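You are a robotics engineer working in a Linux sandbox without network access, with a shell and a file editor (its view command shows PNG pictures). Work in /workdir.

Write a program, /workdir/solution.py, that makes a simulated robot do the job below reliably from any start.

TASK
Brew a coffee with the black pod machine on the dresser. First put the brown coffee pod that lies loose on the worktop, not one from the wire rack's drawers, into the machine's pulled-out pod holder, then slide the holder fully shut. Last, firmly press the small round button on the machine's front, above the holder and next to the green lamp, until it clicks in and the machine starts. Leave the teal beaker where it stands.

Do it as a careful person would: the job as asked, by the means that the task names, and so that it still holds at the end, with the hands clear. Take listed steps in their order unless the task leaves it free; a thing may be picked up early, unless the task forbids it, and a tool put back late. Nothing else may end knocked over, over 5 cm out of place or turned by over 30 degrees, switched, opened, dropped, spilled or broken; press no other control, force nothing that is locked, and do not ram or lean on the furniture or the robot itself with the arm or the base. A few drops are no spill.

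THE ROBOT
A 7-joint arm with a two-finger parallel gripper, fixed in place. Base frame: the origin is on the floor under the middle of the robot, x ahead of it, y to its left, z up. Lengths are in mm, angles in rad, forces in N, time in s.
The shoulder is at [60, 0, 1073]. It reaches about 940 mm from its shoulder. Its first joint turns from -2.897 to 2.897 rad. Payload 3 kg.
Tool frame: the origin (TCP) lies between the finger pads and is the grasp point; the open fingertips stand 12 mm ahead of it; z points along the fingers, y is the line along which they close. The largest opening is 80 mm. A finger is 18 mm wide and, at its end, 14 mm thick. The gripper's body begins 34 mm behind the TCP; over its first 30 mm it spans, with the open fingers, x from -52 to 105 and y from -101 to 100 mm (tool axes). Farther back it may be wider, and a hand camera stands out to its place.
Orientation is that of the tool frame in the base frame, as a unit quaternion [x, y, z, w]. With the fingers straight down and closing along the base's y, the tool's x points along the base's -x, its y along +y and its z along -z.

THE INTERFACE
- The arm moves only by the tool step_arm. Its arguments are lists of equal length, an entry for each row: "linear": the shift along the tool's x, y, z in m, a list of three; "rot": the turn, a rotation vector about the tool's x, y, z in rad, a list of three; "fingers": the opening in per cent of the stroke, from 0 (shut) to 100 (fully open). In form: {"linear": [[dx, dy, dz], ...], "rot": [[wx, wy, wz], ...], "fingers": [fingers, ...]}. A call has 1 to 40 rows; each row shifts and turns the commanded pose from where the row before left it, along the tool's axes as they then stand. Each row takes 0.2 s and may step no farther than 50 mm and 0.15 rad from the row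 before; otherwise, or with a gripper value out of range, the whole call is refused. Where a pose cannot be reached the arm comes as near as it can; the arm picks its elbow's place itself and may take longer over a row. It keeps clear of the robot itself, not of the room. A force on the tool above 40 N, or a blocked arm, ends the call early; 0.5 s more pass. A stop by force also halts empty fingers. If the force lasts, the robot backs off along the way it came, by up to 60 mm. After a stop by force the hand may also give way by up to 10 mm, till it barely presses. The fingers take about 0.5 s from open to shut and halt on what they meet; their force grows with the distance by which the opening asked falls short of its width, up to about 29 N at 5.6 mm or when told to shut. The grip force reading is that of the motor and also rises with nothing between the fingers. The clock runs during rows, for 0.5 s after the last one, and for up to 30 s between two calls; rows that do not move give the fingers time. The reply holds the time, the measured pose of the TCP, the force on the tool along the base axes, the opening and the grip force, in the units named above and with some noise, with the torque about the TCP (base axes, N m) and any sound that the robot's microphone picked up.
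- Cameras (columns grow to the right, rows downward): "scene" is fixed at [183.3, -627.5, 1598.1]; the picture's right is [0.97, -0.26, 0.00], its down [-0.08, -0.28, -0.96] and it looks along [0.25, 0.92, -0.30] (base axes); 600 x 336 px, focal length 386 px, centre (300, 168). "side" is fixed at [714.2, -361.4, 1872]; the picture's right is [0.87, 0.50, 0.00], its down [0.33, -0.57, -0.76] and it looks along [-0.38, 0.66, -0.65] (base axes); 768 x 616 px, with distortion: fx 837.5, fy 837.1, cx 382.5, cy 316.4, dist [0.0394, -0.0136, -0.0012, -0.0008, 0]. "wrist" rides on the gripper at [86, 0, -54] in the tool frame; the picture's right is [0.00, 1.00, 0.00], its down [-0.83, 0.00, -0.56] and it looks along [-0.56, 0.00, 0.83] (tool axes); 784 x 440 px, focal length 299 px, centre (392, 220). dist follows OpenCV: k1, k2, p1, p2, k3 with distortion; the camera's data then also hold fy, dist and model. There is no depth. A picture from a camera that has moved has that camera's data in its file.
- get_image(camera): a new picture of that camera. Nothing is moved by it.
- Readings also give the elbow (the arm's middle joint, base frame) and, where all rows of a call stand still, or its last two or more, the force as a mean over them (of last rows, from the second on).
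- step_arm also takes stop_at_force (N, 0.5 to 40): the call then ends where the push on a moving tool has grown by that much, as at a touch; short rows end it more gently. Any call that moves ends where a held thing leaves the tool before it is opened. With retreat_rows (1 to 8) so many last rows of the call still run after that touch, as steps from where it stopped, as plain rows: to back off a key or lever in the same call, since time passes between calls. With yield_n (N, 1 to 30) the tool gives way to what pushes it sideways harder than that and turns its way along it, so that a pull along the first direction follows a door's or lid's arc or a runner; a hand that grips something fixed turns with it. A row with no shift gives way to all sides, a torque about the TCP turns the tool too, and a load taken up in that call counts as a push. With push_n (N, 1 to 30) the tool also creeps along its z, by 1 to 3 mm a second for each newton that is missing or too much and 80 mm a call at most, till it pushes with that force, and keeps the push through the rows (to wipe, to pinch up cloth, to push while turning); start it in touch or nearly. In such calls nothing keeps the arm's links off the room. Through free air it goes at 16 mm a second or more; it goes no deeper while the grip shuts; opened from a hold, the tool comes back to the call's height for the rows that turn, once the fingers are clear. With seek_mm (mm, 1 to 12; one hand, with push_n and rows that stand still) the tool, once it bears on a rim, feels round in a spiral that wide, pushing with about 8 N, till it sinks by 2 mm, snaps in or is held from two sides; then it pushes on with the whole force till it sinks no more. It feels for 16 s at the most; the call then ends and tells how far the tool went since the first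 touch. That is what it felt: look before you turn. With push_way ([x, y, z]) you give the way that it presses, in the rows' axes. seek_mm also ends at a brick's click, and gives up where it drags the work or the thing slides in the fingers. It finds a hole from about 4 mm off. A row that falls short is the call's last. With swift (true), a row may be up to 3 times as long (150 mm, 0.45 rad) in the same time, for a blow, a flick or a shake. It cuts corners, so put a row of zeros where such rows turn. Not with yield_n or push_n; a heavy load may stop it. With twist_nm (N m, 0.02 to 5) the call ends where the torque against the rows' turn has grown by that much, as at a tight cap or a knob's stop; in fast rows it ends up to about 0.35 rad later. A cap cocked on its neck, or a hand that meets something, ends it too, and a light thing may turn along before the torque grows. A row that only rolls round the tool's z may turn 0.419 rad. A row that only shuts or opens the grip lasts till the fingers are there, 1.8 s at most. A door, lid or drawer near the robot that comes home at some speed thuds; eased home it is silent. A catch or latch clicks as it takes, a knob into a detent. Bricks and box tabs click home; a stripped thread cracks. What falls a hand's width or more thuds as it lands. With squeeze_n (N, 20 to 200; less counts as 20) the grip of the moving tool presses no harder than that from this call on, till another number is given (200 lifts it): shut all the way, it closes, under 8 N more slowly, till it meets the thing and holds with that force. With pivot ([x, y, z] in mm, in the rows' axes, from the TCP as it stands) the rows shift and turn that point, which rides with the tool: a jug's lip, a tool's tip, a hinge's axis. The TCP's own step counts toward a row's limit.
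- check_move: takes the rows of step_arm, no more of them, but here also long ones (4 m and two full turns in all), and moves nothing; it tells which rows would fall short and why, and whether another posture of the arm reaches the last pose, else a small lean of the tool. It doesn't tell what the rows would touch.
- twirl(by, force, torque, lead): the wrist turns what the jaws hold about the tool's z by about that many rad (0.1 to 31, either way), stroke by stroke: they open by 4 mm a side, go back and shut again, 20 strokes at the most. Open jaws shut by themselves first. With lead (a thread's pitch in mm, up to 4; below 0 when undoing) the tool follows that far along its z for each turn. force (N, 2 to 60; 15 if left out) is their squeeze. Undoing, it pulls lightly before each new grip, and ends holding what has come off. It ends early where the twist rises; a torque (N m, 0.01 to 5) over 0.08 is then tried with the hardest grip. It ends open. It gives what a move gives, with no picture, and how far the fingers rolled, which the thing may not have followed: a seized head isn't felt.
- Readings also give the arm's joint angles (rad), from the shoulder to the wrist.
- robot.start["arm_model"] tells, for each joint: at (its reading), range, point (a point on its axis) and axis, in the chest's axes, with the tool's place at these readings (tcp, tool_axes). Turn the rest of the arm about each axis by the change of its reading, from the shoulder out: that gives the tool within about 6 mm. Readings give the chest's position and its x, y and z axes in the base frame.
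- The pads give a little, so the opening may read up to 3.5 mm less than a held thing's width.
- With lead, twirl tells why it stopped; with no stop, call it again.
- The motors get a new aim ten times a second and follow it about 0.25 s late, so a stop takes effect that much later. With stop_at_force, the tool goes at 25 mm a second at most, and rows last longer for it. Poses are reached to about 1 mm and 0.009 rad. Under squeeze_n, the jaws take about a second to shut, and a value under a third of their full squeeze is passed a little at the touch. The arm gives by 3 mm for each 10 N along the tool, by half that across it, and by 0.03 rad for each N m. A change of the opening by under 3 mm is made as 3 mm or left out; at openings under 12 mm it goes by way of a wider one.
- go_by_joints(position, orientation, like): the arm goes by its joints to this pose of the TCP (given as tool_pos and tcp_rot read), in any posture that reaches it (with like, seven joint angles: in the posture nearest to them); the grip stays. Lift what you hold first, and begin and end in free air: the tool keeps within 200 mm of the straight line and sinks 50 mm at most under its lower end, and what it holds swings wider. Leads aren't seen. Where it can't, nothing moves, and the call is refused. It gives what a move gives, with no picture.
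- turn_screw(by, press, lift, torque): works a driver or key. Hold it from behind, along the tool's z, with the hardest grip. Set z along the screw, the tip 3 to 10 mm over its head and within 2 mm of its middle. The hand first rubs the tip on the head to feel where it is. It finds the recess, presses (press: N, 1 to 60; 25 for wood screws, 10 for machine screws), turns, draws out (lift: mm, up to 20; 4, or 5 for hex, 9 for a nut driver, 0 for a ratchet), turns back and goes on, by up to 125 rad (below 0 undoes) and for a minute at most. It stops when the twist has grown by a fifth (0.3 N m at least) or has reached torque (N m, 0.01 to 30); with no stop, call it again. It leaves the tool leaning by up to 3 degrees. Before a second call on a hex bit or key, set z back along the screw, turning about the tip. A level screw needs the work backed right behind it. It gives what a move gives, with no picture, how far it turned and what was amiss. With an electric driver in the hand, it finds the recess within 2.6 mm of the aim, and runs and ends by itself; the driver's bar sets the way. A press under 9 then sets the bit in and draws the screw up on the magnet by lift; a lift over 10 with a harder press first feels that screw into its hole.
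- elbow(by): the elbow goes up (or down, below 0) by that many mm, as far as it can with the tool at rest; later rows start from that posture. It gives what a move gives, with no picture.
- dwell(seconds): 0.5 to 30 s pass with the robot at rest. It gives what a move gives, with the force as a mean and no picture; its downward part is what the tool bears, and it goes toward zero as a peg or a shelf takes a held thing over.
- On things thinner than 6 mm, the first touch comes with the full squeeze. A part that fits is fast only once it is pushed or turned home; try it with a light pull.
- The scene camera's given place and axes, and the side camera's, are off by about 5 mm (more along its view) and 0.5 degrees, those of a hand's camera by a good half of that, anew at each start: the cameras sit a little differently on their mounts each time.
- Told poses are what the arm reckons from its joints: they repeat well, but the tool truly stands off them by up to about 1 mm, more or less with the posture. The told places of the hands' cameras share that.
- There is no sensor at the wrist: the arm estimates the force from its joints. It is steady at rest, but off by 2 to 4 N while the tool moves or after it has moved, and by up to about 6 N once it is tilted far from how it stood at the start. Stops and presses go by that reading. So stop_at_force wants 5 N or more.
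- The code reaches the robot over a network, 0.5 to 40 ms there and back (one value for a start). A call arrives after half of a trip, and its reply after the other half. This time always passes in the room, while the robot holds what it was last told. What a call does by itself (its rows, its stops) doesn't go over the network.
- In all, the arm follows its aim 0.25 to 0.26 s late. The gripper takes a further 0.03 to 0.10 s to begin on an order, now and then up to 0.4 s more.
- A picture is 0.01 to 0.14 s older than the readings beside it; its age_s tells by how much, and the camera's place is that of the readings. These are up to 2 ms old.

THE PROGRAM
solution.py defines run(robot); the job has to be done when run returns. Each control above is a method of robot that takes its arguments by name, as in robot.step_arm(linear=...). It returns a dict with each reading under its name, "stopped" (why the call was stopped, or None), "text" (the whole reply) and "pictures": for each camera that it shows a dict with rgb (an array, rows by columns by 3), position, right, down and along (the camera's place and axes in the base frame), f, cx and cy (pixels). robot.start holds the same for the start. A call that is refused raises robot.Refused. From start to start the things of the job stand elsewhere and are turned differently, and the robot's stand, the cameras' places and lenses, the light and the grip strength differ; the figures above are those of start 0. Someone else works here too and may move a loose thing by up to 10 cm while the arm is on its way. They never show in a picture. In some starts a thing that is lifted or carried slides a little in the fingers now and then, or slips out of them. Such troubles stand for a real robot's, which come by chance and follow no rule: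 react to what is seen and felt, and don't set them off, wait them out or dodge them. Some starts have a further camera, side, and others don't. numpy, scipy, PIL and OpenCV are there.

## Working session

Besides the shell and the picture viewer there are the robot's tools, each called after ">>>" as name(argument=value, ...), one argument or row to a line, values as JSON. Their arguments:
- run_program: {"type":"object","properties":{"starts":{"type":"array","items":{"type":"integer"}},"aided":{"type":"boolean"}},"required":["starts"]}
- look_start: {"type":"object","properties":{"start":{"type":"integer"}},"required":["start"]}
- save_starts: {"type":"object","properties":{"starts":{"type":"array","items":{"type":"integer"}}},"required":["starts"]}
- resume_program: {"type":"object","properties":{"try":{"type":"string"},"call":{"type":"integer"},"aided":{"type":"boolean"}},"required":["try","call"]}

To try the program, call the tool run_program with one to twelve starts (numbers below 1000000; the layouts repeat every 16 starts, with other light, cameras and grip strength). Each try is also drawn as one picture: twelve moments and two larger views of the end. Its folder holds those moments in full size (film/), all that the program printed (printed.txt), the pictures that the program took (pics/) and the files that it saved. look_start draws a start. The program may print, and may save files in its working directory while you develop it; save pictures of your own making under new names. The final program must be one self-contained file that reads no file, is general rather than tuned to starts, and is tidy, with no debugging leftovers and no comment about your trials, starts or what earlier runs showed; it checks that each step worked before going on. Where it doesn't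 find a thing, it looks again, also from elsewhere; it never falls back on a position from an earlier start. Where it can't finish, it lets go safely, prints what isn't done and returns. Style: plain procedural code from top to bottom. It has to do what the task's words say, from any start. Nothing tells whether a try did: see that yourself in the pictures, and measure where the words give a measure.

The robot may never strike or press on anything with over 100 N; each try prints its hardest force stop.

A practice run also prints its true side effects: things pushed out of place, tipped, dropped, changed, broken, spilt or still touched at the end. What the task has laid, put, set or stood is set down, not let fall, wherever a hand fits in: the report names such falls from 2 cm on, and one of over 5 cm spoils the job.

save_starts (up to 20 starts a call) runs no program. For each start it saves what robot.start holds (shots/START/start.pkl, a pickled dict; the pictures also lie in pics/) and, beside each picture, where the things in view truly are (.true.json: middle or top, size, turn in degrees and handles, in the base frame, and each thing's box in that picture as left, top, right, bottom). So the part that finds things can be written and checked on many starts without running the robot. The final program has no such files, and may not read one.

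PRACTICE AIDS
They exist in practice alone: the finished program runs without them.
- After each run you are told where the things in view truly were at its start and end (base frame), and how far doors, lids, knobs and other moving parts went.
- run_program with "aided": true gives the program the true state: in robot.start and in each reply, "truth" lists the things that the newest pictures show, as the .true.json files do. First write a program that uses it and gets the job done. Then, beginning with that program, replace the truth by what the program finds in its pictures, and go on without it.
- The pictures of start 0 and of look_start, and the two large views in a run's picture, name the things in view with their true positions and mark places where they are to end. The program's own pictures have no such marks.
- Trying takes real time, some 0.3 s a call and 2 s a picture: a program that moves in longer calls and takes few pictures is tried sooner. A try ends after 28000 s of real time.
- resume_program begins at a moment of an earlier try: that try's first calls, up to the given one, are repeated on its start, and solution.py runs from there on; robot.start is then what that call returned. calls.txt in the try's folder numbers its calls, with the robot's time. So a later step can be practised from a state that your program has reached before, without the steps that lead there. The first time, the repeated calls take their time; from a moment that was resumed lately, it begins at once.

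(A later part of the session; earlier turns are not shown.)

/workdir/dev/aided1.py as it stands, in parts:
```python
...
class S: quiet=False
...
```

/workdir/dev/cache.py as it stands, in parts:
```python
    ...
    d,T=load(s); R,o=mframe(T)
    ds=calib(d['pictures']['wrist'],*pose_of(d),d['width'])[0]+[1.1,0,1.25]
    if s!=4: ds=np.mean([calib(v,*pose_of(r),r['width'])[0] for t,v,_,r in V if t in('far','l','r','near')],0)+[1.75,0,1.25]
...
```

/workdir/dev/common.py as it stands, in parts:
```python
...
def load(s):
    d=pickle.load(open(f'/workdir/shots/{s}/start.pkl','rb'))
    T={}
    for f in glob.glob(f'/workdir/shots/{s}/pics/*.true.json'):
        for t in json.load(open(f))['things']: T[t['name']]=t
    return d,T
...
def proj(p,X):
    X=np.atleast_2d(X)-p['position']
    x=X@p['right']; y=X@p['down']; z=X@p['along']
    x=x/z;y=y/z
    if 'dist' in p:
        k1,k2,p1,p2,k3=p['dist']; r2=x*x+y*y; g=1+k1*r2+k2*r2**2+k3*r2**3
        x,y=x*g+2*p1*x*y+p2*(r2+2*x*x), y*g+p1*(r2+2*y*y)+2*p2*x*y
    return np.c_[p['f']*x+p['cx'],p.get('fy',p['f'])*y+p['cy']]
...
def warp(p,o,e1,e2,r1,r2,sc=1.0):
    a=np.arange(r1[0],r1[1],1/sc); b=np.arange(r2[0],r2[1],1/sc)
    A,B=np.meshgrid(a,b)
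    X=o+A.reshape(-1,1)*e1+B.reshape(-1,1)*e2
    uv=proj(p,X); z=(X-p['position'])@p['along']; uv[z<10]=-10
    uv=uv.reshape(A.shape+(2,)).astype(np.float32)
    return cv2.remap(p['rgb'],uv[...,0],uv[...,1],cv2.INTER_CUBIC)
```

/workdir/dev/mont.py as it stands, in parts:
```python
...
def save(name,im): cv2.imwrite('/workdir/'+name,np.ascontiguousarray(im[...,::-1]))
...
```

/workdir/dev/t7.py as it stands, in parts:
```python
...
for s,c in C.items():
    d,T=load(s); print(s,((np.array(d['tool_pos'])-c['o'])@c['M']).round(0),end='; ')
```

View /workdir/c1.png

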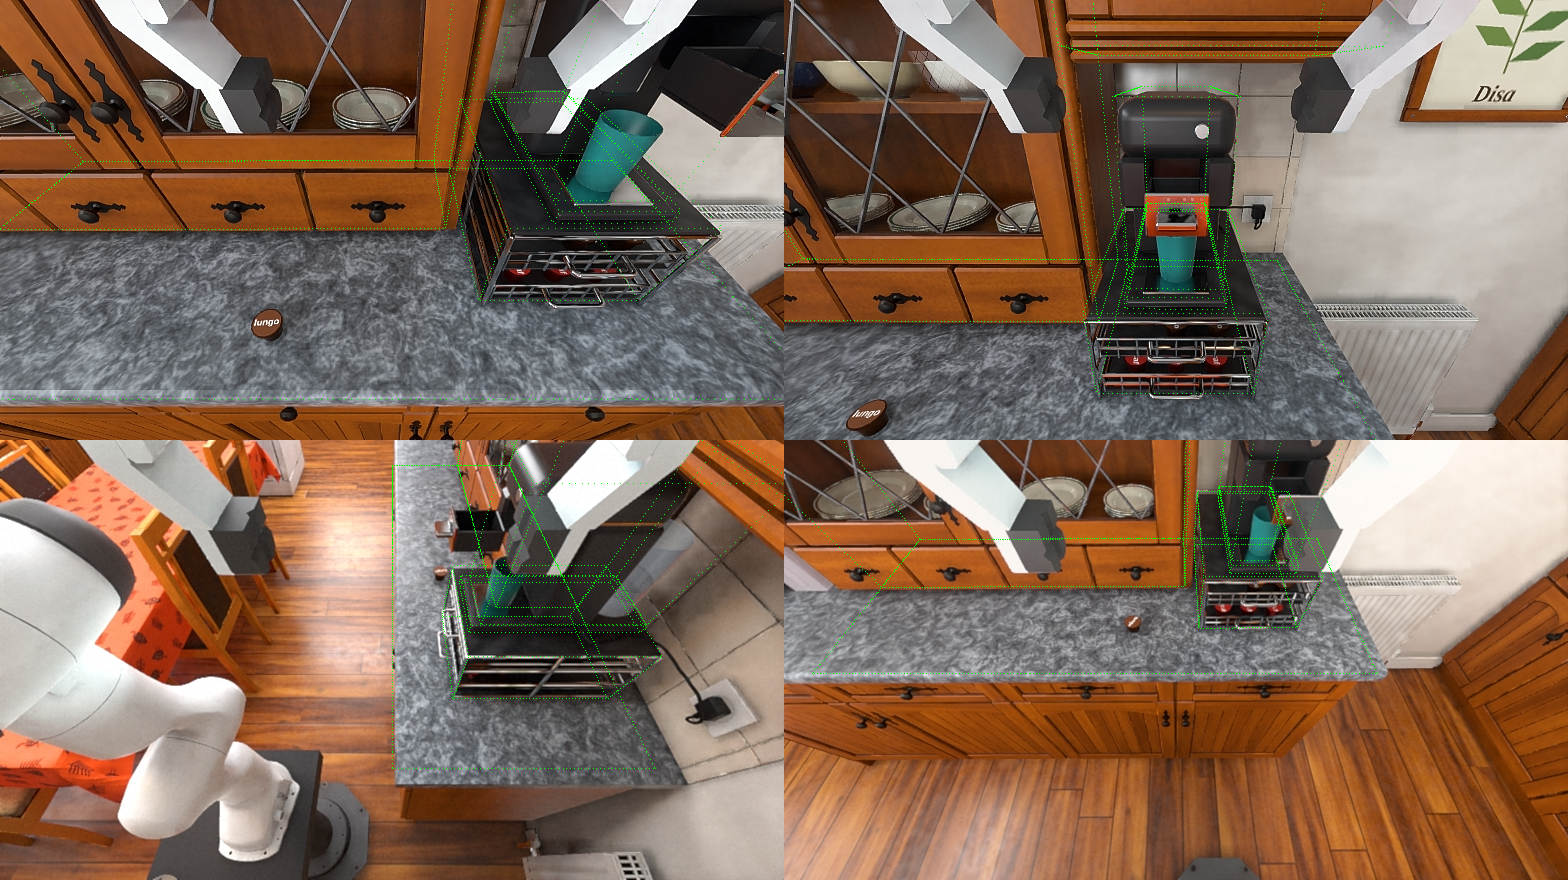

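```bash
cd /workdir && cat > solution.py <<'E'
"""Brew a coffee: put the loose pod into the holder, slide the holder shut, press the button.

Lengths are in mm. Once the machine is found, all places are in its frame: the origin is the middle
of the pulled-out holder's floor, x points into the machine, y to its left and z up.
"""
import itertools
from types import SimpleNamespace

import cv2
import numpy as np
from scipy.ndimage import map_coordinates
from scipy.spatial.transform import Rotation

# The machine.
BUTTON = np.array([39.5, -30.0, 88.0])
BUTTON_RADIUS = 9.0
LAMP = np.array([44.0, 40.0, 88.0])
BEAKER = np.array([84.0, 0.0, -102.0])
PLATE = np.array([[-41, 33.5, -9], [-41, 33.5, 39], [-41, -33.5, 39], [-41, -33.5, -9], [-41, 33.5, -9]])
TAB_TIP = np.array([-70.0, 0.0, 17.0])
HOLDER_TRAVEL = 85.0
HOLDER_DEPTH = 32.0

# What stands round it, as boxes given by two corners.
WORKTOP = np.array([[-137, -330, -400], [450, 1300, -346]], float)
FURNITURE = np.array([
    [[8, -137, -346], [385, 137, -166]],     # wire rack
    [[-12, -45, -346], [8, 45, -190]],       # its handles
    [[19, -75, -166], [370, 75, -145]],      # drip tray
    [[39, -72, -145], [370, 72, 124]],       # machine and beaker
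    [[-70, -34, -9], [45, 34, 39]],          # holder
    [[173, 160, -346], [450, 1300, 800]],    # china cupboard
    [[145, 220, -290], [175, 1300, 800]],    # its knobs
    [[150, -330, 165], [450, 170, 800]],     # wall cabinet
], float)

# The pod: circles round its axis as (radius, height over its middle).
POD_RIM = ((23.0, 15.0), (23.0, 11.5))
POD_CUP = ((19.5, 11.5), (16.0, -15.0))
POD_HALF_HEIGHT = 15.0

# The hand, in tool axes.
HAND_BOXES = np.array([
    [[-52, -101, -70], [105, 101, -34]],     # body and camera
    [[-55, -60, -220], [90, 60, -70]],       # wrist
    [[-10, -54, -34], [10, 54, 12]],         # fingers
], float)
PAD_EDGE = np.array([[11.1, 8.0, 9.1], [11.1, 8.0, -4.5], [-6.6, 8.0, -4.5]])
FINGER_REACH = 14.7
OPEN, SHUT = 100, 0

UP = np.array([0.0, 0.0, 1.0])
GRIP_TILT = np.radians(25)
GRIP_HEIGHT = 17.5
CARRY_HEIGHT = 88.0


# ---------------------------------------------------------------- geometry

def turn_about_z(angle):
    return Rotation.from_rotvec([0, 0, angle]).as_matrix()


def hand_axes(yaw, tilt):
    """Tool axes with the fingers leaning forward from straight down by tilt, facing along yaw."""
    s, c = np.sin(tilt), np.cos(tilt)
    return turn_about_z(yaw) @ np.array([[-c, 0, s], [0, 1, 0], [-s, 0, -c]])


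def grid(*ranges):
    return np.array(list(itertools.product(*ranges)), float)


def circle(centre, axis, radius, count=24):
    first = np.cross(axis, [0, 1, 0] if abs(axis[1]) < 0.9 else [1, 0, 0])
    first = first / np.linalg.norm(first)
    angle = np.linspace(0, 2 * np.pi, count + 1)[:, None]
    return centre + radius * (np.cos(angle) * first + np.sin(angle) * np.cross(axis, first))


def outline(corners, step):
    """Points along a line through the corners, each paired with a point 1 mm further along it."""
    pairs = []
    for a, b in zip(corners[:-1], corners[1:]):
        length = np.linalg.norm(b - a)
        count = max(1, round(length / step))
        points = a + np.outer((np.arange(count) + 0.5) / count, b - a)
        pairs.append(np.stack([points, points + (b - a) / length], 1))
    return np.concatenate(pairs)


def box_surface(low, high, step=14):
    points = grid(*[np.linspace(a, b, 2 + int((b - a) / step)) for a, b in zip(low, high)])
    return points[((points == low) | (points == high)).any(1)]


HAND_POINTS = np.concatenate([box_surface(*box) for box in HAND_BOXES])


def clearance(position, axes, boxes=FURNITURE):
    """Least distance of the hand from the boxes; below zero where it would be inside one."""
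    points = position + HAND_POINTS @ axes.T
    beyond = np.maximum(boxes[:, None, 0] - points, points - boxes[:, None, 1])
    return (np.linalg.norm(np.maximum(beyond, 0), axis=-1) + np.minimum(beyond.max(-1), 0)).min()


def climb(score, start, steps, rounds):
    """Pattern search for the highest score, which rates an array of guesses at once."""
    best, steps = np.array(start, float), np.array(steps, float)
    moves = grid(*[(0, -1, 1)] * len(best))
    for _ in range(rounds):
        for _ in range(12):
            scores = score(best + moves * steps)
            pick = np.argmax(scores)
            best = best + moves[pick] * steps
            if pick == 0:
                break
        steps = steps / 2
    return best, scores[pick]


# ---------------------------------------------------------------- motion

def tool_pose(arm):
    axes = Rotation.from_quat(arm.reading["tcp_rot"]).as_matrix()
    return (np.array(arm.reading["tool_pos"]) - arm.origin) @ arm.axes, arm.axes.T @ axes


def between(start, goal, step, turn):
    """Poses that lead straight from start to goal, no more than step and turn apart."""
    shift = np.asarray(goal[0]) - start[0]
    twist = Rotation.from_matrix(start[1].T @ goal[1]).as_rotvec()
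    count = int(np.ceil(max(1, np.linalg.norm(shift) / step, np.linalg.norm(twist) / turn)))
    return [(start[0] + shift * k / count, start[1] @ Rotation.from_rotvec(twist * k / count).as_matrix())
            for k in range(1, count + 1)]


def rows_for(start, poses, fingers):
    linear, rot = [], []
    for before, after in zip([start] + poses, poses):
        linear.append(((after[0] - before[0]) @ before[1] / 1000).tolist())
        rot.append(Rotation.from_matrix(before[1].T @ after[1]).as_rotvec().tolist())
    return {"linear": linear, "rot": rot, "fingers": [fingers] * len(poses)}


def move(arm, position, axes, step=35, settle=1, **options):
    """Go straight to the pose, step mm a row, and tell whether the hand got there."""
    poses = between(tool_pose(arm), (position, axes), step, 0.12)
    poses += poses[-1:] * settle
    arm.heard = ""
    for first in range(0, len(poses), 40):
        arm.reading = arm.robot.step_arm(**rows_for(tool_pose(arm), poses[first:first + 40], arm.fingers), **options)
        arm.heard += " ".join(line for line in arm.reading["text"].splitlines() if line.startswith("heard"))
        if arm.reading["stopped"]:
            return False
    return np.linalg.norm(tool_pose(arm)[0] - position) < 5


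def set_fingers(arm, opening):
    arm.fingers = opening
    arm.reading = arm.robot.step_arm(linear=[[0, 0, 0]] * 3, rot=[[0, 0, 0]] * 3, fingers=[opening] * 3)


def in_reach(arm, stations):
    poses = [tool_pose(arm)]
    for station in stations:
        poses += between(poses[-1], station, 200, 0.6)
    return "would fall short" not in arm.robot.check_move(**rows_for(poses[0], poses[1:], arm.fingers))


def route_clearance(start, stations):
    poses = [start]
    for station in stations:
        poses += between(poses[-1], station, 20, 0.15)
    return min(clearance(*pose) for pose in poses)


def plan_route(arm, position, axes, beyond=()):
    """Stations that lead to the pose clear of the furniture, with the poses beyond in reach too."""
    start, goal = tool_pose(arm), (np.asarray(position, float), axes)
    needed = min(15, clearance(*start) - 1, clearance(*goal) - 1)
    routes = [[goal]]
    for x in (-60, -120, -190):
        back = [(np.array([min(x, p[0]), p[1], p[2]]), r) for p, r in (start, goal)]
        high, low = sorted((start, goal), key=lambda pose: -pose[0][2])
        corner = (np.array([min(x, low[0][0]), low[0][1], high[0][2]]), low[1])
        routes += [[corner, goal], [back[1], goal], [back[0], back[1], goal], [back[0], corner, back[1], goal]]
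    for route in routes:
        if route_clearance(start, route) >= needed and in_reach(arm, route + list(beyond)):
            return route
    return None


def travel(arm, position, axes, step=35):
    route = plan_route(arm, position, axes)
    return route is not None and all(move(arm, *station, step=step) for station in route)


# ---------------------------------------------------------------- pictures

def project(view, points):
    offset = np.asarray(points, float) - view["position"]
    depth = np.maximum(offset @ view["along"], 1.0)
    return np.stack([view["f"] * (offset @ view["right"]) / depth + view["cx"],
                     view["f"] * (offset @ view["down"]) / depth + view["cy"]], -1)


def rays(view, pixels):
    x, y = (pixels[..., :1] - view["cx"]) / view["f"], (pixels[..., 1:] - view["cy"]) / view["f"]
    return x * view["right"] + y * view["down"] + view["along"]


def reframed(view, origin, axes):
    moved = {name: np.asarray(view[name]) @ axes for name in ("right", "down", "along")}
    return {**view, **moved, "position": (np.asarray(view["position"]) - origin) @ axes}


def look(arm):
    """A picture of the hand camera, with the camera's corrected place in the working frame."""
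    view = reframed(arm.robot.get_image(camera="wrist")["pictures"]["wrist"], arm.origin, arm.axes)
    view["position"] = view["position"] + tool_pose(arm)[1] @ arm.mount
    return view


def red_shade(view, blur):
    return cv2.GaussianBlur(np.log(view["rgb"][..., 0].astype(np.float32) + 12), (0, 0), blur)


def edge_score(view, shade, edges, blur):
    """How clearly the picture is brighter on the right of the edges than on their left, up to 1."""
    pixels = project(view, edges)
    at, along = pixels[..., 0, :], pixels[..., 1, :] - pixels[..., 0, :]
    across = 1.3 * blur * along[..., ::-1] * [-1, 1] / (np.linalg.norm(along, axis=-1, keepdims=True) + 1e-9)
    right, left = (map_coordinates(shade, [p[..., 1], p[..., 0]], order=1, mode="nearest")
                   for p in (at + across, at - across))
    return np.tanh(1.5 * (right - left)).mean(-1)


def mount_error(view, pose, width):
    """Where the hand camera truly sits, in tool axes, from the edges of the finger pads."""
    pad = PAD_EDGE + [0, width / 2, 0]
    edges = np.concatenate([outline(pad * [1, -1, 1], 1), outline(pad[::-1], 1)])
    guesses = grid(*[np.arange(-9, 9.1, 1.5)] * 3)
    for blur in (3, 1):
        shade = red_shade(view, blur)

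        def score(shifts):
            return edge_score(view, shade, pose[0] + (edges - shifts[:, None, None]) @ pose[1].T, blur)

        shift, quality = climb(score, guesses[np.argmax(score(guesses))], [blur / 3] * 3, 3)
        guesses = shift[None]
    return shift, quality


# ---------------------------------------------------------------- finding the machine

def teal_blobs(view):
    """Middles and areas of the teal patches in a picture."""
    red, green, blue = cv2.GaussianBlur(view["rgb"].astype(np.float32), (0, 0), 1).transpose(2, 0, 1)
    teal = (green > 1.45 * red + 8) & (blue > 1.3 * red + 8) & (green > 0.8 * blue)
    _, _, stats, middles = cv2.connectedComponentsWithStats(teal.astype(np.uint8))
    return [(middle, area) for middle, area in zip(middles[1:], stats[1:, cv2.CC_STAT_AREA]) if area >= 25]


def find_beaker(views):
    """The point where the sight lines of two beaker-sized teal patches meet best."""
    sightings = [(view, middle, area) for view in views for middle, area in teal_blobs(view)]
    best, best_rating = None, 0
    for pair in itertools.combinations(sightings, 2):
        eyes = np.array([view["position"] for view, _, _ in pair], float)
        lines = np.array([rays(view, middle) for view, middle, _ in pair])
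        if np.linalg.norm(np.cross(*(lines / np.linalg.norm(lines, axis=1, keepdims=True)))) < 0.15:
            continue
        depths = np.linalg.lstsq(lines.T * [1, -1], eyes[1] - eyes[0], rcond=None)[0]
        ends = eyes + depths[:, None] * lines
        areas = [area * (depth / view["f"]) ** 2 for (view, _, area), depth in zip(pair, depths)]
        gap = np.linalg.norm(ends[0] - ends[1])
        if depths.min() > 100 and gap < 50 and 400 < min(areas) and max(areas) < 16000:
            rating = min(areas) / (gap + 15)
            if rating > best_rating:
                best, best_rating = ends.mean(0), rating
    return best


BUTTON_EDGE = outline(circle(BUTTON, np.array([1.0, 0, 0]), BUTTON_RADIUS, 16), 4)
PLATE_EDGE = outline(PLATE, 6)


def placed(edges, guesses):
    """The edges for each guess of the button's place and the machine's yaw."""
    turns = Rotation.from_rotvec(np.outer(guesses[:, 3], UP)).as_matrix()
    edges = np.broadcast_to(edges - BUTTON, (len(guesses),) + edges.shape[-3:])
    return np.einsum("gij,gnkj->gnki", turns, edges) + guesses[:, None, None, :3]


def machine_scores(views, shades, guesses, blur):
    """How well the button and the holder's plate match, for guesses of (button x, y, z, yaw, slide)."""
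    parts = placed(BUTTON_EDGE, guesses), placed(PLATE_EDGE + guesses[:, 4, None, None, None] * [1, 0, 0], guesses)
    return np.array([np.mean([edge_score(view, shade, part, blur) for view, shade in zip(views, shades)], 0)
                     for part in parts])


def refine_machine(views, guesses):
    """Improve the best of the guesses; None unless both the button and the plate are then seen there."""
    for blur in (3, 1.8, 1):
        shades = [red_shade(view, blur) for view in views]

        def score(trials):
            return machine_scores(views, shades, trials, blur).sum(0)

        steps = np.array([0.7, 0.7, 0.7, 0.01, 0.7]) * blur
        guesses = climb(score, guesses[np.argmax(score(guesses))], steps, 3)[0][None]
    quality = machine_scores(views, shades, guesses, blur)[:, 0]
    print("DBG machine", guesses[0].round(2), quality.round(2))
    return guesses[0] if quality.min() > 0.2 else None


def search_machine(views, beaker, heading):
    """Look for the button above the beaker, then for the yaw at which the plate shows below it."""
    spots = beaker + (BUTTON - BEAKER) * UP + grid(range(-80, 81, 4), range(-80, 81, 4), range(-40, 61, 4))
    guesses = np.c_[spots, np.tile([heading, 0], (len(spots), 1))]
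    edges = placed(BUTTON_EDGE[::2], guesses)
    scores = np.min([edge_score(view, red_shade(view, 3), edges, 3) for view in views], 0)
    spots = spots[np.argsort(-scores)[:40]]
    yaws = heading + np.radians(np.arange(-70, 71, 2))
    return refine_machine(views, np.array([[*spot, yaw, 0] for spot in spots for yaw in yaws]))


def adopt_frame(arm, fit):
    """Make the fitted machine's frame the working frame."""
    axes = turn_about_z(fit[3])
    arm.origin, arm.axes = arm.origin + arm.axes @ (fit[:3] - axes @ BUTTON), arm.axes @ axes
    arm.slide = fit[4]


def survey_machine(arm):
    """Measure the machine and its holder's slide from close by; the last picture, or None."""
    views = []
    for side in (1, -1, 0):
        place = [-120, 50 * side, 135] if side else [-75, 0, 115]
        if travel(arm, place, hand_axes(-0.25 * side, np.radians(30))):
            views.append(look(arm))
    if len(views) < 2:
        return None
    shifts = grid(range(-15, 16, 5), range(-10, 11, 5), [0], [0], np.arange(0, HOLDER_TRAVEL + 1, 5))
    fit = refine_machine(views, np.r_[BUTTON, 0, 0] + shifts)
    if fit is None:
        return None
    adopt_frame(arm, fit)
    axes = turn_about_z(fit[3])
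    return reframed(views[-1], fit[:3] - axes @ BUTTON, axes)


def locate_machine(arm):
    """Find the beaker from afar, the machine from there, and calibrate the hand camera on the way."""
    home, home_axes = tool_pose(arm)
    shoulder = np.array(arm.reading["chest position"])
    views = [reframed(view, arm.origin, arm.axes) for view in arm.robot.start["pictures"].values()]
    beaker = find_beaker(views)
    for yaw in (0.0, 0.7, -0.7, 1.4, -1.4):
        if beaker is None:
            move(arm, home, hand_axes(yaw, np.radians(15)))
            views.append(look(arm))
            beaker = find_beaker(views)
    if beaker is None:
        return False
    heading = np.arctan2(*(beaker - shoulder)[1::-1])
    for swings in ((-0.22, 0.22), (0.3, 0.6), (-0.3, -0.6)):
        views, shifts = [], []
        for swing in swings:
            place = beaker + turn_about_z(heading + swing) @ [-270, 0, 250]
            move(arm, place, hand_axes(heading + swing, np.radians(30)))
            views.append(look(arm))
            shift, quality = mount_error(views[-1], tool_pose(arm), arm.reading["width"])
            print("DBG mount", shift.round(1), round(quality, 2))
            if quality > 0.3:
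                views[-1]["position"] = views[-1]["position"] + tool_pose(arm)[1] @ shift
                shifts.append(shift)
        if shifts:
            arm.mount = arm.mount + np.mean(shifts, 0)
        fit = search_machine(views, beaker, heading + np.mean(swings))
        if fit is not None:
            adopt_frame(arm, fit)
            return survey_machine(arm) is not None
    return False
E
cat > dev/t10.py <<'E'
import sys,time; sys.path.insert(0,'/workdir/dev'); sys.path.insert(0,'/workdir')
from common import *; from mont import *
import solution as S
C=pickle.load(open('/workdir/dev/cache.pkl','rb'))
for s,c in C.items():
    st=c['start']; B=c['o']+c['M']@[84,0,1154]
    e=[]
    for cams in(('wrist','scene'),('wrist','scene','side')):
        b=S.find_beaker([st[k] for k in cams if k in st]); e.append(None if b is None else ((b-B)@c['M']).round(0))
    print(s,e)
    if 'l' not in c['views']: continue
    a=np.arctan2(c['M'][1,0],c['M'][0,0]); t=time.time()
    fit=S.search_machine([c['views'][k] for k in('l','r')],b,a+0.4)
    t=time.time()-t
    o=fit[:3]-S.turn_about_z(fit[3])@S.BUTTON
    print('   ',(o-c['o']-[0,0,1256])@c['M'],round(np.degrees(fit[3]-a),2),fit[4].round(1),round(t,1))
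E
python dev/t10.py
```

```text
0 [array([  2.,   8., -17.]), array([  2.,   8., -17.])]
DBG machine [ 619.25  111.54 1344.9     0.78    1.26] [0.82 0.44]
    [1.5  1.38 0.9 ] -0.25 1.3 0.5
1 [array([-21.,   4.,  -7.]), array([ -2.,   1., -35.])]
DBG machine [ 715.97  -59.86 1344.8    -0.1    -1.33] [0.81 0.43]
    [3.63 3.9  0.8 ] -5.68 -1.3 0.4
2 [array([-4.,  5., -4.]), array([ -5., -12., -25.])]
DBG machine [ 468.22  291.41 1343.66    0.01    4.69] [0.79 0.46]
    [ 2.33  0.89 -0.34] 0.75 4.7 0.4
3 [array([-14.,   5.,  -7.]), array([-13.,   4., -19.])]
DBG machine [ 765.65  -10.33 1344.81   -0.11   -1.01] [0.82 0.45]
    [3.55 3.68 0.81] -6.08 -1.0 0.4
4 [array([-39.,   3.,  -7.]), array([-39.,   3.,  -7.])]
5 [array([-62.,   2.,  13.]), array([-4., -6.,  0.])]
DBG machine [ 534.13 -194.85 1343.17   -0.92   -1.3 ] [0.83 0.42]
    [ 3.73  4.8  -0.83] -7.67 -1.3 0.5
6 [array([ -8.,   3., -15.]), array([ -0.,   3., -40.])]
DBG machine [ 464.58 -125.61 1343.71   -0.78    1.54] [0.82 0.44]
    [ 1.44 -0.7  -0.29] 0.4 1.5 0.4
7 [array([  2.,   7., -21.]), array([ 12.,   9., -26.])]
DBG machine [ 665.7  -309.32 1343.7     0.01    3.85] [0.77 0.37]
    [-0.05  0.36 -0.3 ] 0.47 3.8 0.5
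8 [array([-13.,  -2.,   1.]), array([-4.,  9.,  5.])]
DBG machine [ 549.95  464.34 1342.75    0.81    5.78] [0.81 0.45]
    [ 1.1  -1.66 -1.25] 1.18 5.8 0.5
9 [array([-10.,  -1., -16.]), array([ -3.,  -1., -34.])]
DBG machine [ 534.4  -548.01 1342.98   -0.88   -0.73] [0.78 0.42]
    [ 3.53  4.32 -1.02] -5.65 -0.7 0.5
10 [array([-7.,  9., -2.]), array([-7.,  9., -2.])]
DBG machine [ 766.65  -60.11 1342.91    0.03    6.19] [0.8  0.46]
    [ 0.23 -1.35 -1.09] 1.78 6.2 0.5
11 [array([-7., 11., -9.]), array([-7., 11., -9.])]
DBG machine [ 617.63  251.23 1343.18    0.7    -0.42] [0.8  0.43]
    [ 1.2   3.9  -0.82] -4.75 -0.4 0.5
12 [array([-13.,   4., -15.]), array([-13.,   4., -15.])]
DBG machine [ 548.57  535.02 1344.48    0.65   -2.24] [0.79 0.38]
    [4.8  4.84 0.48] -7.55 -2.2 0.5
13 [array([-16.,   9., -19.]), array([ -6.,  18., -14.])]
DBG machine [ 534.29 -124.09 1342.22   -0.76    5.43] [0.81 0.46]
    [-1.01 -1.17 -1.78] 1.3 5.4 0.5
14 [array([  3.,   0., -14.]), array([  3.,   0., -14.])]
DBG machine [ 339.44 -514.93 1343.52   -1.69    0.31] [0.82 0.44]
    [ 3.18  3.82 -0.48] -6.67 0.3 0.5
15 [array([  2.,   7., -17.]), array([  2.,   7., -17.])]
DBG machine [ 765.55  -60.44 1345.52   -0.1    -1.26] [0.77 0.42]
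    [3.15 3.26 1.52] -5.58 -1.3 0.5
```

```bash
cd /workdir && cat > dev/t11.py <<'E'
import sys; sys.path.insert(0,'/workdir/dev'); sys.path.insert(0,'/workdir')
from common import *; from mont import *
C=pickle.load(open('/workdir/dev/cache.pkl','rb'))
rows=[]
for tag in('l','r','near','far','shut'):
    row=[]
    for s in(0,1,5,9,12):
        c=C[s]; v=c['views'][tag]; M=c['M']; X=-41+85*(tag=='shut')
        im=warp(v,c['o']+M@[X,0,1256],-M[:,1],-np.array([0,0,1.]),(-50,50),(-52,22),3)
        im=(255*(im/255.)**0.6).astype(np.uint8)
        for y in(-34,34):
            for z in(-39,9): cv2.drawMarker(im,(int((y+50)*3),int((z+52)*3)),(0,255,0),cv2.MARKER_CROSS,9,1)
        row.append(im)
    rows.append(np.hstack(row))
save('c1.png',np.vstack(rows))
E
python dev/t11.py
```

```text
(no output)
```

View /workdir/c1.png

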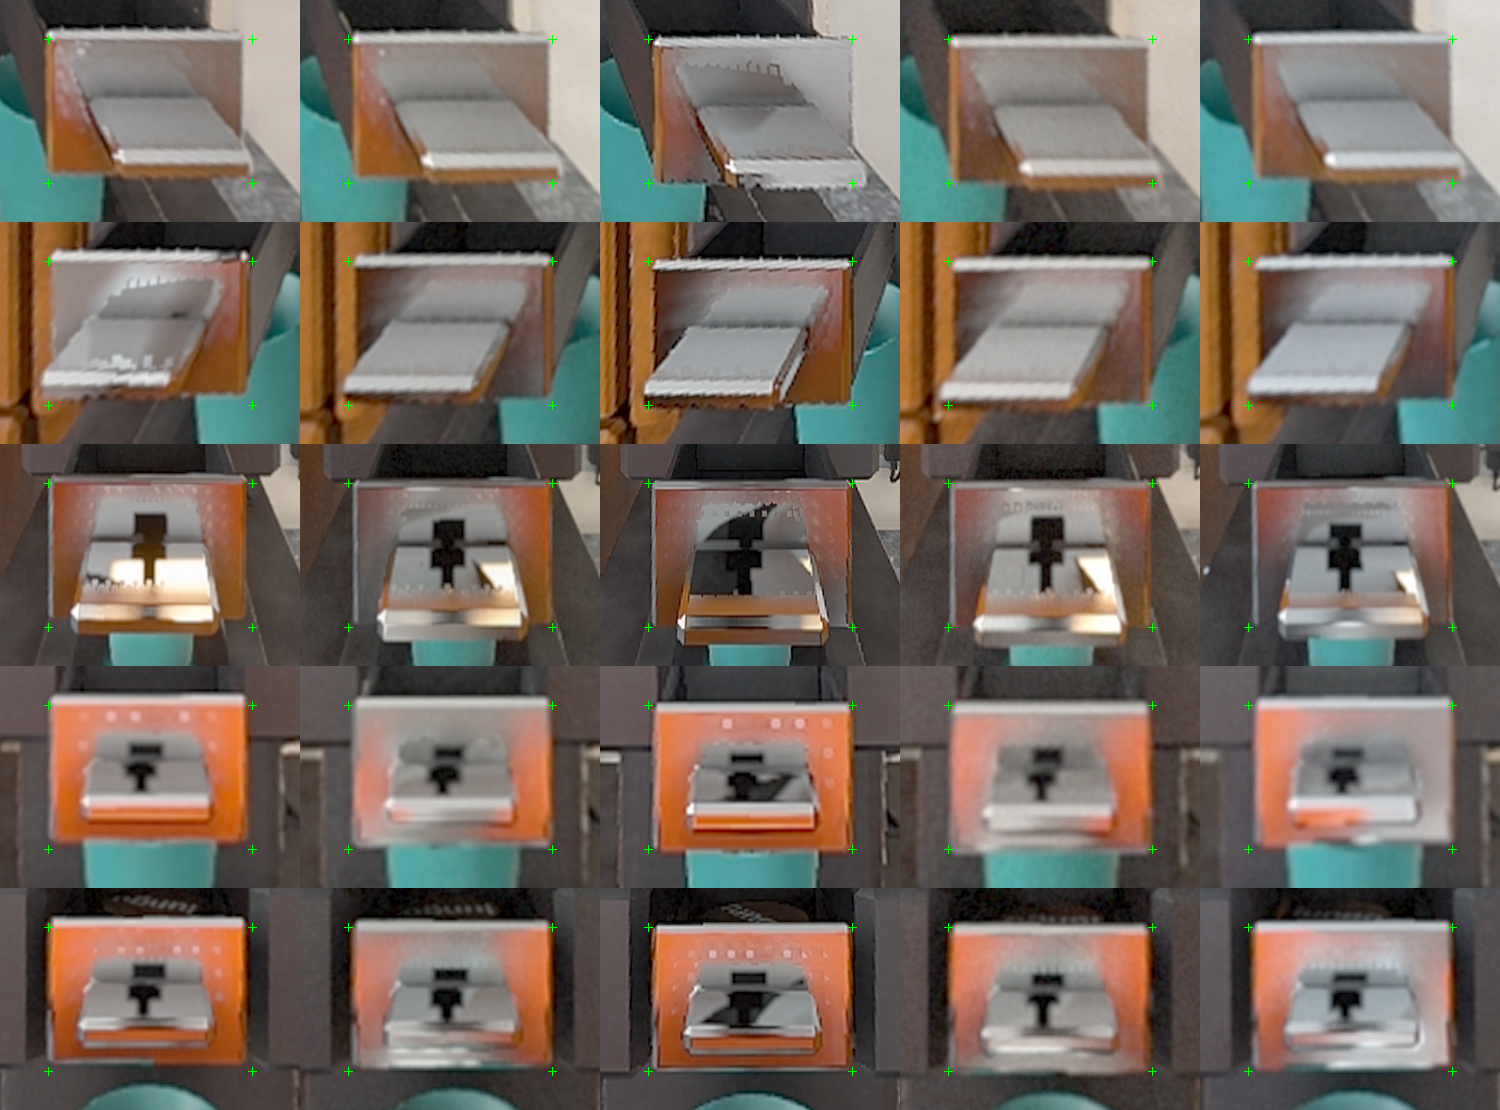

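```bash
cd /workdir && python - <<'E'
import re
s=open('solution.py').read()
s=s.replace("PLATE = np.array([[-41, 33.5, -9], [-41, 33.5, 39], [-41, -33.5, 39], [-41, -33.5, -9], [-41, 33.5, -9]])","PLATE = np.array([[-41, 32.8, -6], [-41, 32.8, 41], [-41, -32.8, 41], [-41, -32.8, -6]])")
s=s.replace('''def refine_machine(views, guesses):''','''def refine_machine(views, guesses, sliding=True):''')
s=s.replace("steps = np.array([0.7, 0.7, 0.7, 0.01, 0.7]) * blur","steps = np.array([0.7, 0.7, 0.7, 0.01, 0.7 * sliding]) * blur")
s=s.replace("for spot in spots for yaw in yaws]))","for spot in spots for yaw in yaws]), sliding=False)")
s=s.replace("PLATE_EDGE = outline(PLATE, 6)","PLATE_EDGE = outline(PLATE, 4)")
open('solution.py','w').write(s)
E
cat > dev/t10.py <<'E'
import sys,time,io,contextlib; sys.path.insert(0,'/workdir/dev'); sys.path.insert(0,'/workdir')
from common import *; from mont import *
import solution as S
C=pickle.load(open('/workdir/dev/cache.pkl','rb'))
def rep(fit,c,a):
    if fit is None: return None
    o=fit[:3]-S.turn_about_z(fit[3])@S.BUTTON
    return '%s %5.1f %5.1f |'%(((o-c['o']-[0,0,1256])@c['M']).round(1),np.degrees(fit[3]-a),fit[4])
for s,c in C.items():
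    if 'l' not in c['views']: continue
    st=c['start']; b=S.find_beaker([st[k] for k in ('wrist','scene')])
    a=np.arctan2(c['M'][1,0],c['M'][0,0]); V=c['views']
    with contextlib.redirect_stdout(io.StringIO()):
        fit=S.search_machine([V[k] for k in('l','r')],b,a+0.4)
        g=fit+S.grid([0],[0],[0],np.arange(-.2,.21,.02),np.arange(0,86,5))
        f2=S.refine_machine([V[k] for k in('far','near')],g)
        f3=S.refine_machine([V[k] for k in('shut',)],g)
    print(s,rep(fit,c,a),rep(f2,c,a),rep(f3,c,a))
E
python dev/t10.py
```

```text
0 [2.3 1.4 0.4]  -0.2   0.0 | [1.9 1.  0.6]  -0.2  -1.4 | [ 2.7 -0.4  0.2]   2.0  84.6 |
1 [0.4 3.4 0.7]  -4.2   0.0 | [-0.6 -0.3  0.3]   0.5  -0.7 | [2.2 1.1 0. ]  -1.8  83.0 |
2 [ 3.7  1.5 -0.6]  -0.4   0.0 | [-4.2  1.2  1. ]   0.6   2.8 | [-0.7  0.6  0.2]   0.7  87.0 |
3 [ 1.8 -0.4  0. ]  -0.4   0.0 | [ 0.2 -0.5  0.5]   0.1  -1.3 | [ 0.9 -0.8  0.5]   0.2  83.7 |
5 [ 0.4 -0.2 -1.4]  -0.1   0.0 | [ 1.8 -0.5 -0.9]  -0.1  -2.6 | [ 3.1 -3.4 -1.3]   3.5  83.0 |
6 [ 0.4 -0.5 -0.3]   0.4   0.0 | [ 3.2 -0.6 -0.3]   0.4  -3.4 | [ 5.7 -0.6 -1. ]  -0.3  80.0 |
7 [-2.   1.5  0.5]  -0.6   0.0 | [-3.7  0.4  0.3]   0.6   2.3 | [ 6.5  0.9 -0.6]  -0.4  83.5 |
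8 [ 3.4 -0.8 -1.6]  -0.2   0.0 | [ 0.8 -1.  -0.4]  -0.2  -1.1 | [ 2.5 -1.2 -0.7]   0.3  82.4 |
9 [ 3.7  0.1 -2.2]  -0.3   0.0 | [-7.7  0.6  0.1]   1.0   5.6 | [-0.1  2.6 -0.7]  -2.5  84.2 |
10 [ 3.  -0.5 -1.5]   0.2   0.0 | [-2.  -0.4 -0.1]   0.5   0.9 | [ 7.4  2.9 -0.2]  -1.7  83.5 |
11 [-0.5  0.4 -1.5]   0.3   0.0 | [ 1.1  0.  -1.7]   0.4  -1.5 | [ 8.3 -0.  -2. ]  -0.7  82.4 |
12 [0.1 3.8 0.7]  -4.9   0.0 | [ 0.8 -0.3  0.3]   0.4  -2.2 | [ 2.9  1.3 -0.2]  -2.0  82.7 |
13 [ 0.4 -0.3 -1.9]   0.1   0.0 | [ 0.8 -0.2 -1.4]  -0.1  -1.1 | [ 7.2 -1.1 -1.9]   1.3  83.4 |
14 [ 0.6 -0.8 -0.9]  -0.2   0.0 | [ 0.7 -0.7 -0.8]  -0.1  -1.5 | [ 9.6 -1.2 -1.5]  -0.1  82.4 |
15 [0.4 2.7 1.4]  -4.2   0.0 | [-1.7 -1.5  1.3]   0.8  -0.0 | [-1.2  1.4  1. ]  -2.9  85.6 |
```

```bash
cd /workdir && python - <<'E'
s=open('solution.py').read()
a=s.index('def machine_scores'); b=s.index('def search_machine')
s=s[:a]+'''def refine_machine(views, guesses, from_front):
    """Improve the best guess of (button x, y, z, yaw, slide); None unless button and plate show there.

    The plate has a dark ground only from the front. With such a view last, the slide is fitted too.
    """
    for blur in (3, 1.8, 1):
        shaded = [(view, red_shade(view, blur)) for view in views]

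        def scores(trials):
            button = placed(BUTTON_EDGE, trials)
            plate = placed(PLATE_EDGE + trials[:, 4, None, None, None] * [1, 0, 0], trials)
            return np.array([np.mean([edge_score(*pair, button, blur) for pair in shaded], 0),
                             np.mean([edge_score(*pair, plate, blur) for pair in shaded[-1 if from_front else 0:]], 0)])

        steps = np.array([0.7, 0.7, 0.7, 0.01, 0.7 * from_front]) * blur
        start = guesses[np.argmax(scores(guesses).sum(0))]
        guesses = climb(lambda trials: [2, 1] @ scores(trials), start, steps, 4)[0][None]
    print("DBG machine", guesses[0].round(2), scores(guesses)[:, 0].round(2))
    return guesses[0] if scores(guesses).min() > 0.2 else None


'''+s[b:]
s=s.replace("sliding=False)","from_front=False)").replace("np.r_[BUTTON, 0, 0] + shifts)","np.r_[BUTTON, 0, 0] + shifts, from_front=True)")
open('solution.py','w').write(s)
s=open('dev/t10.py').read()
s=s.replace("('far','near')],g)","('l','r','near')],g,True)").replace("('shut',)],g)","('l','r','shut',)],g,True)")
s=s.replace("with contextlib.redirect_stdout(io.StringIO()):","buf=io.StringIO()\n    with contextlib.redirect_stdout(buf):").replace("rep(f3,c,a))","rep(f3,c,a),[l[-11:] for l in buf.getvalue().splitlines()])")
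open('dev/t10.py','w').write(s)
E
python dev/t10.py
```

```text
0 [2.  1.4 0.5]  -0.3   0.0 | [1.4 1.1 0.7]   0.0  -1.1 | [1.9 1.6 0.6]  -0.6  84.2 | ['[0.82 0.48]', '[0.81 0.77]', '[0.81 0.94]']
1 [1.  3.4 0.7]  -4.3   0.0 | [ 0.8 -0.4  0.2]   0.4  -2.3 | [2.3 1.6 0.3]  -2.4  82.3 | ['[0.78 0.41]', '[0.8  0.79]', '[0.81 0.94]']
2 [ 2.9  1.7 -0.3]  -0.4   0.0 | [1.  0.9 0.4]   0.4  -1.6 | [ 2.2  1.8 -0. ]  -0.8  84.5 | ['[0.79 0.43]', '[0.77 0.69]', '[0.78 0.91]']
3 [0.8 3.  0.7]  -4.7   0.0 | [ 0.4 -0.5  0.5]  -0.0  -1.5 | [1.1 0.5 0.6]  -1.3  83.4 | ['[0.79 0.41]', '[0.82 0.81]', '[0.83 0.93]']
5 [ 0.1 -0.3 -1.3]  -0.1   0.0 | [-0.6 -0.3 -0.6]   0.2  -0.4 | [ 0.  -0.1 -0.9]  -0.2  85.2 | ['[0.83 0.45]', '[0.81 0.78]', '[0.81 0.95]']
6 [ 0.7 -0.5 -0.3]   0.4   0.0 | [ 1.  -0.5 -0. ]   0.5  -1.5 | [ 3.1  1.6 -0.3]  -2.9  81.9 | ['[0.82 0.47]', '[0.81 0.8 ]', '[0.82 0.93]']
7 [ 1.   3.3 -0.1]  -3.6   0.0 | [-0.5  0.4  0. ]   0.4  -0.5 | [1.3 2.5 0. ]  -2.1  87.7 | ['[0.77 0.46]', '[0.77 0.71]', '[0.76 0.93]']
8 [ 0.6  0.1 -0.7]  -0.9   0.0 | [ 0.5 -0.8 -0.4]   0.0  -0.8 | [ 1.6  0.5 -0.6]  -1.7  83.2 | ['[0.81 0.37]', '[0.82 0.75]', '[0.82 0.95]']
9 [ 2.8  0.2 -1.9]  -0.3   0.0 | [-0.1  0.3 -0.8]   0.2  -0.9 | [ 1.2  1.4 -1.2]  -1.3  83.6 | ['[0.77 0.43]', '[0.78 0.68]', '[0.79 0.91]']
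10 [ 1.4 -0.4 -1. ]   0.2   0.0 | [-0.1 -0.4 -0.3]   0.3  -0.8 | [ 0.8  1.  -0.1]   0.3  89.5 | ['[0.81 0.39]', '[0.82 0.76]', '[0.66 0.94]']
11 [-0.9  0.7 -1.3]  -0.2   0.0 | [-0.8  0.2 -1.3]   0.5  -0.1 | [ 1.9  3.1 -1.1]  -4.0  87.5 | ['[0.81 0.41]', '[0.81 0.78]', '[0.8  0.93]']
12 [ 1.1 -0.4  0. ]   0.1   0.0 | [ 0.6 -0.2  0.3]   0.3  -2.2 | [2.4 1.2 0. ]  -2.1  82.5 | ['[0.78 0.36]', '[0.79 0.7 ]', '[0.79 0.92]']
13 [-0.  -0.3 -1.8]   0.0   0.0 | [-1.  -0.2 -1.1]   0.1   0.4 | [ 0.3  0.9 -1.3]  -0.8  88.9 | ['[0.81 0.45]', '[0.8  0.78]', '[0.74 0.95]']
14 [ 0.5 -0.7 -0.8]  -0.3   0.0 | [-0.  -0.5 -0.7]  -0.1  -1.0 | [ 1.9  1.7 -0.5]  -3.2  88.2 | ['[0.81 0.45]', '[0.81 0.8 ]', '[0.78 0.94]']
15 [0.8 2.7 1.4]  -4.2   0.0 | [ 0.4 -1.5  0.9]   0.7  -1.9 | [1.7 1.3 1. ]  -3.0  82.7 | ['[0.74 0.41]', '[0.75 0.7 ]', '[0.76 0.9 ]']
```

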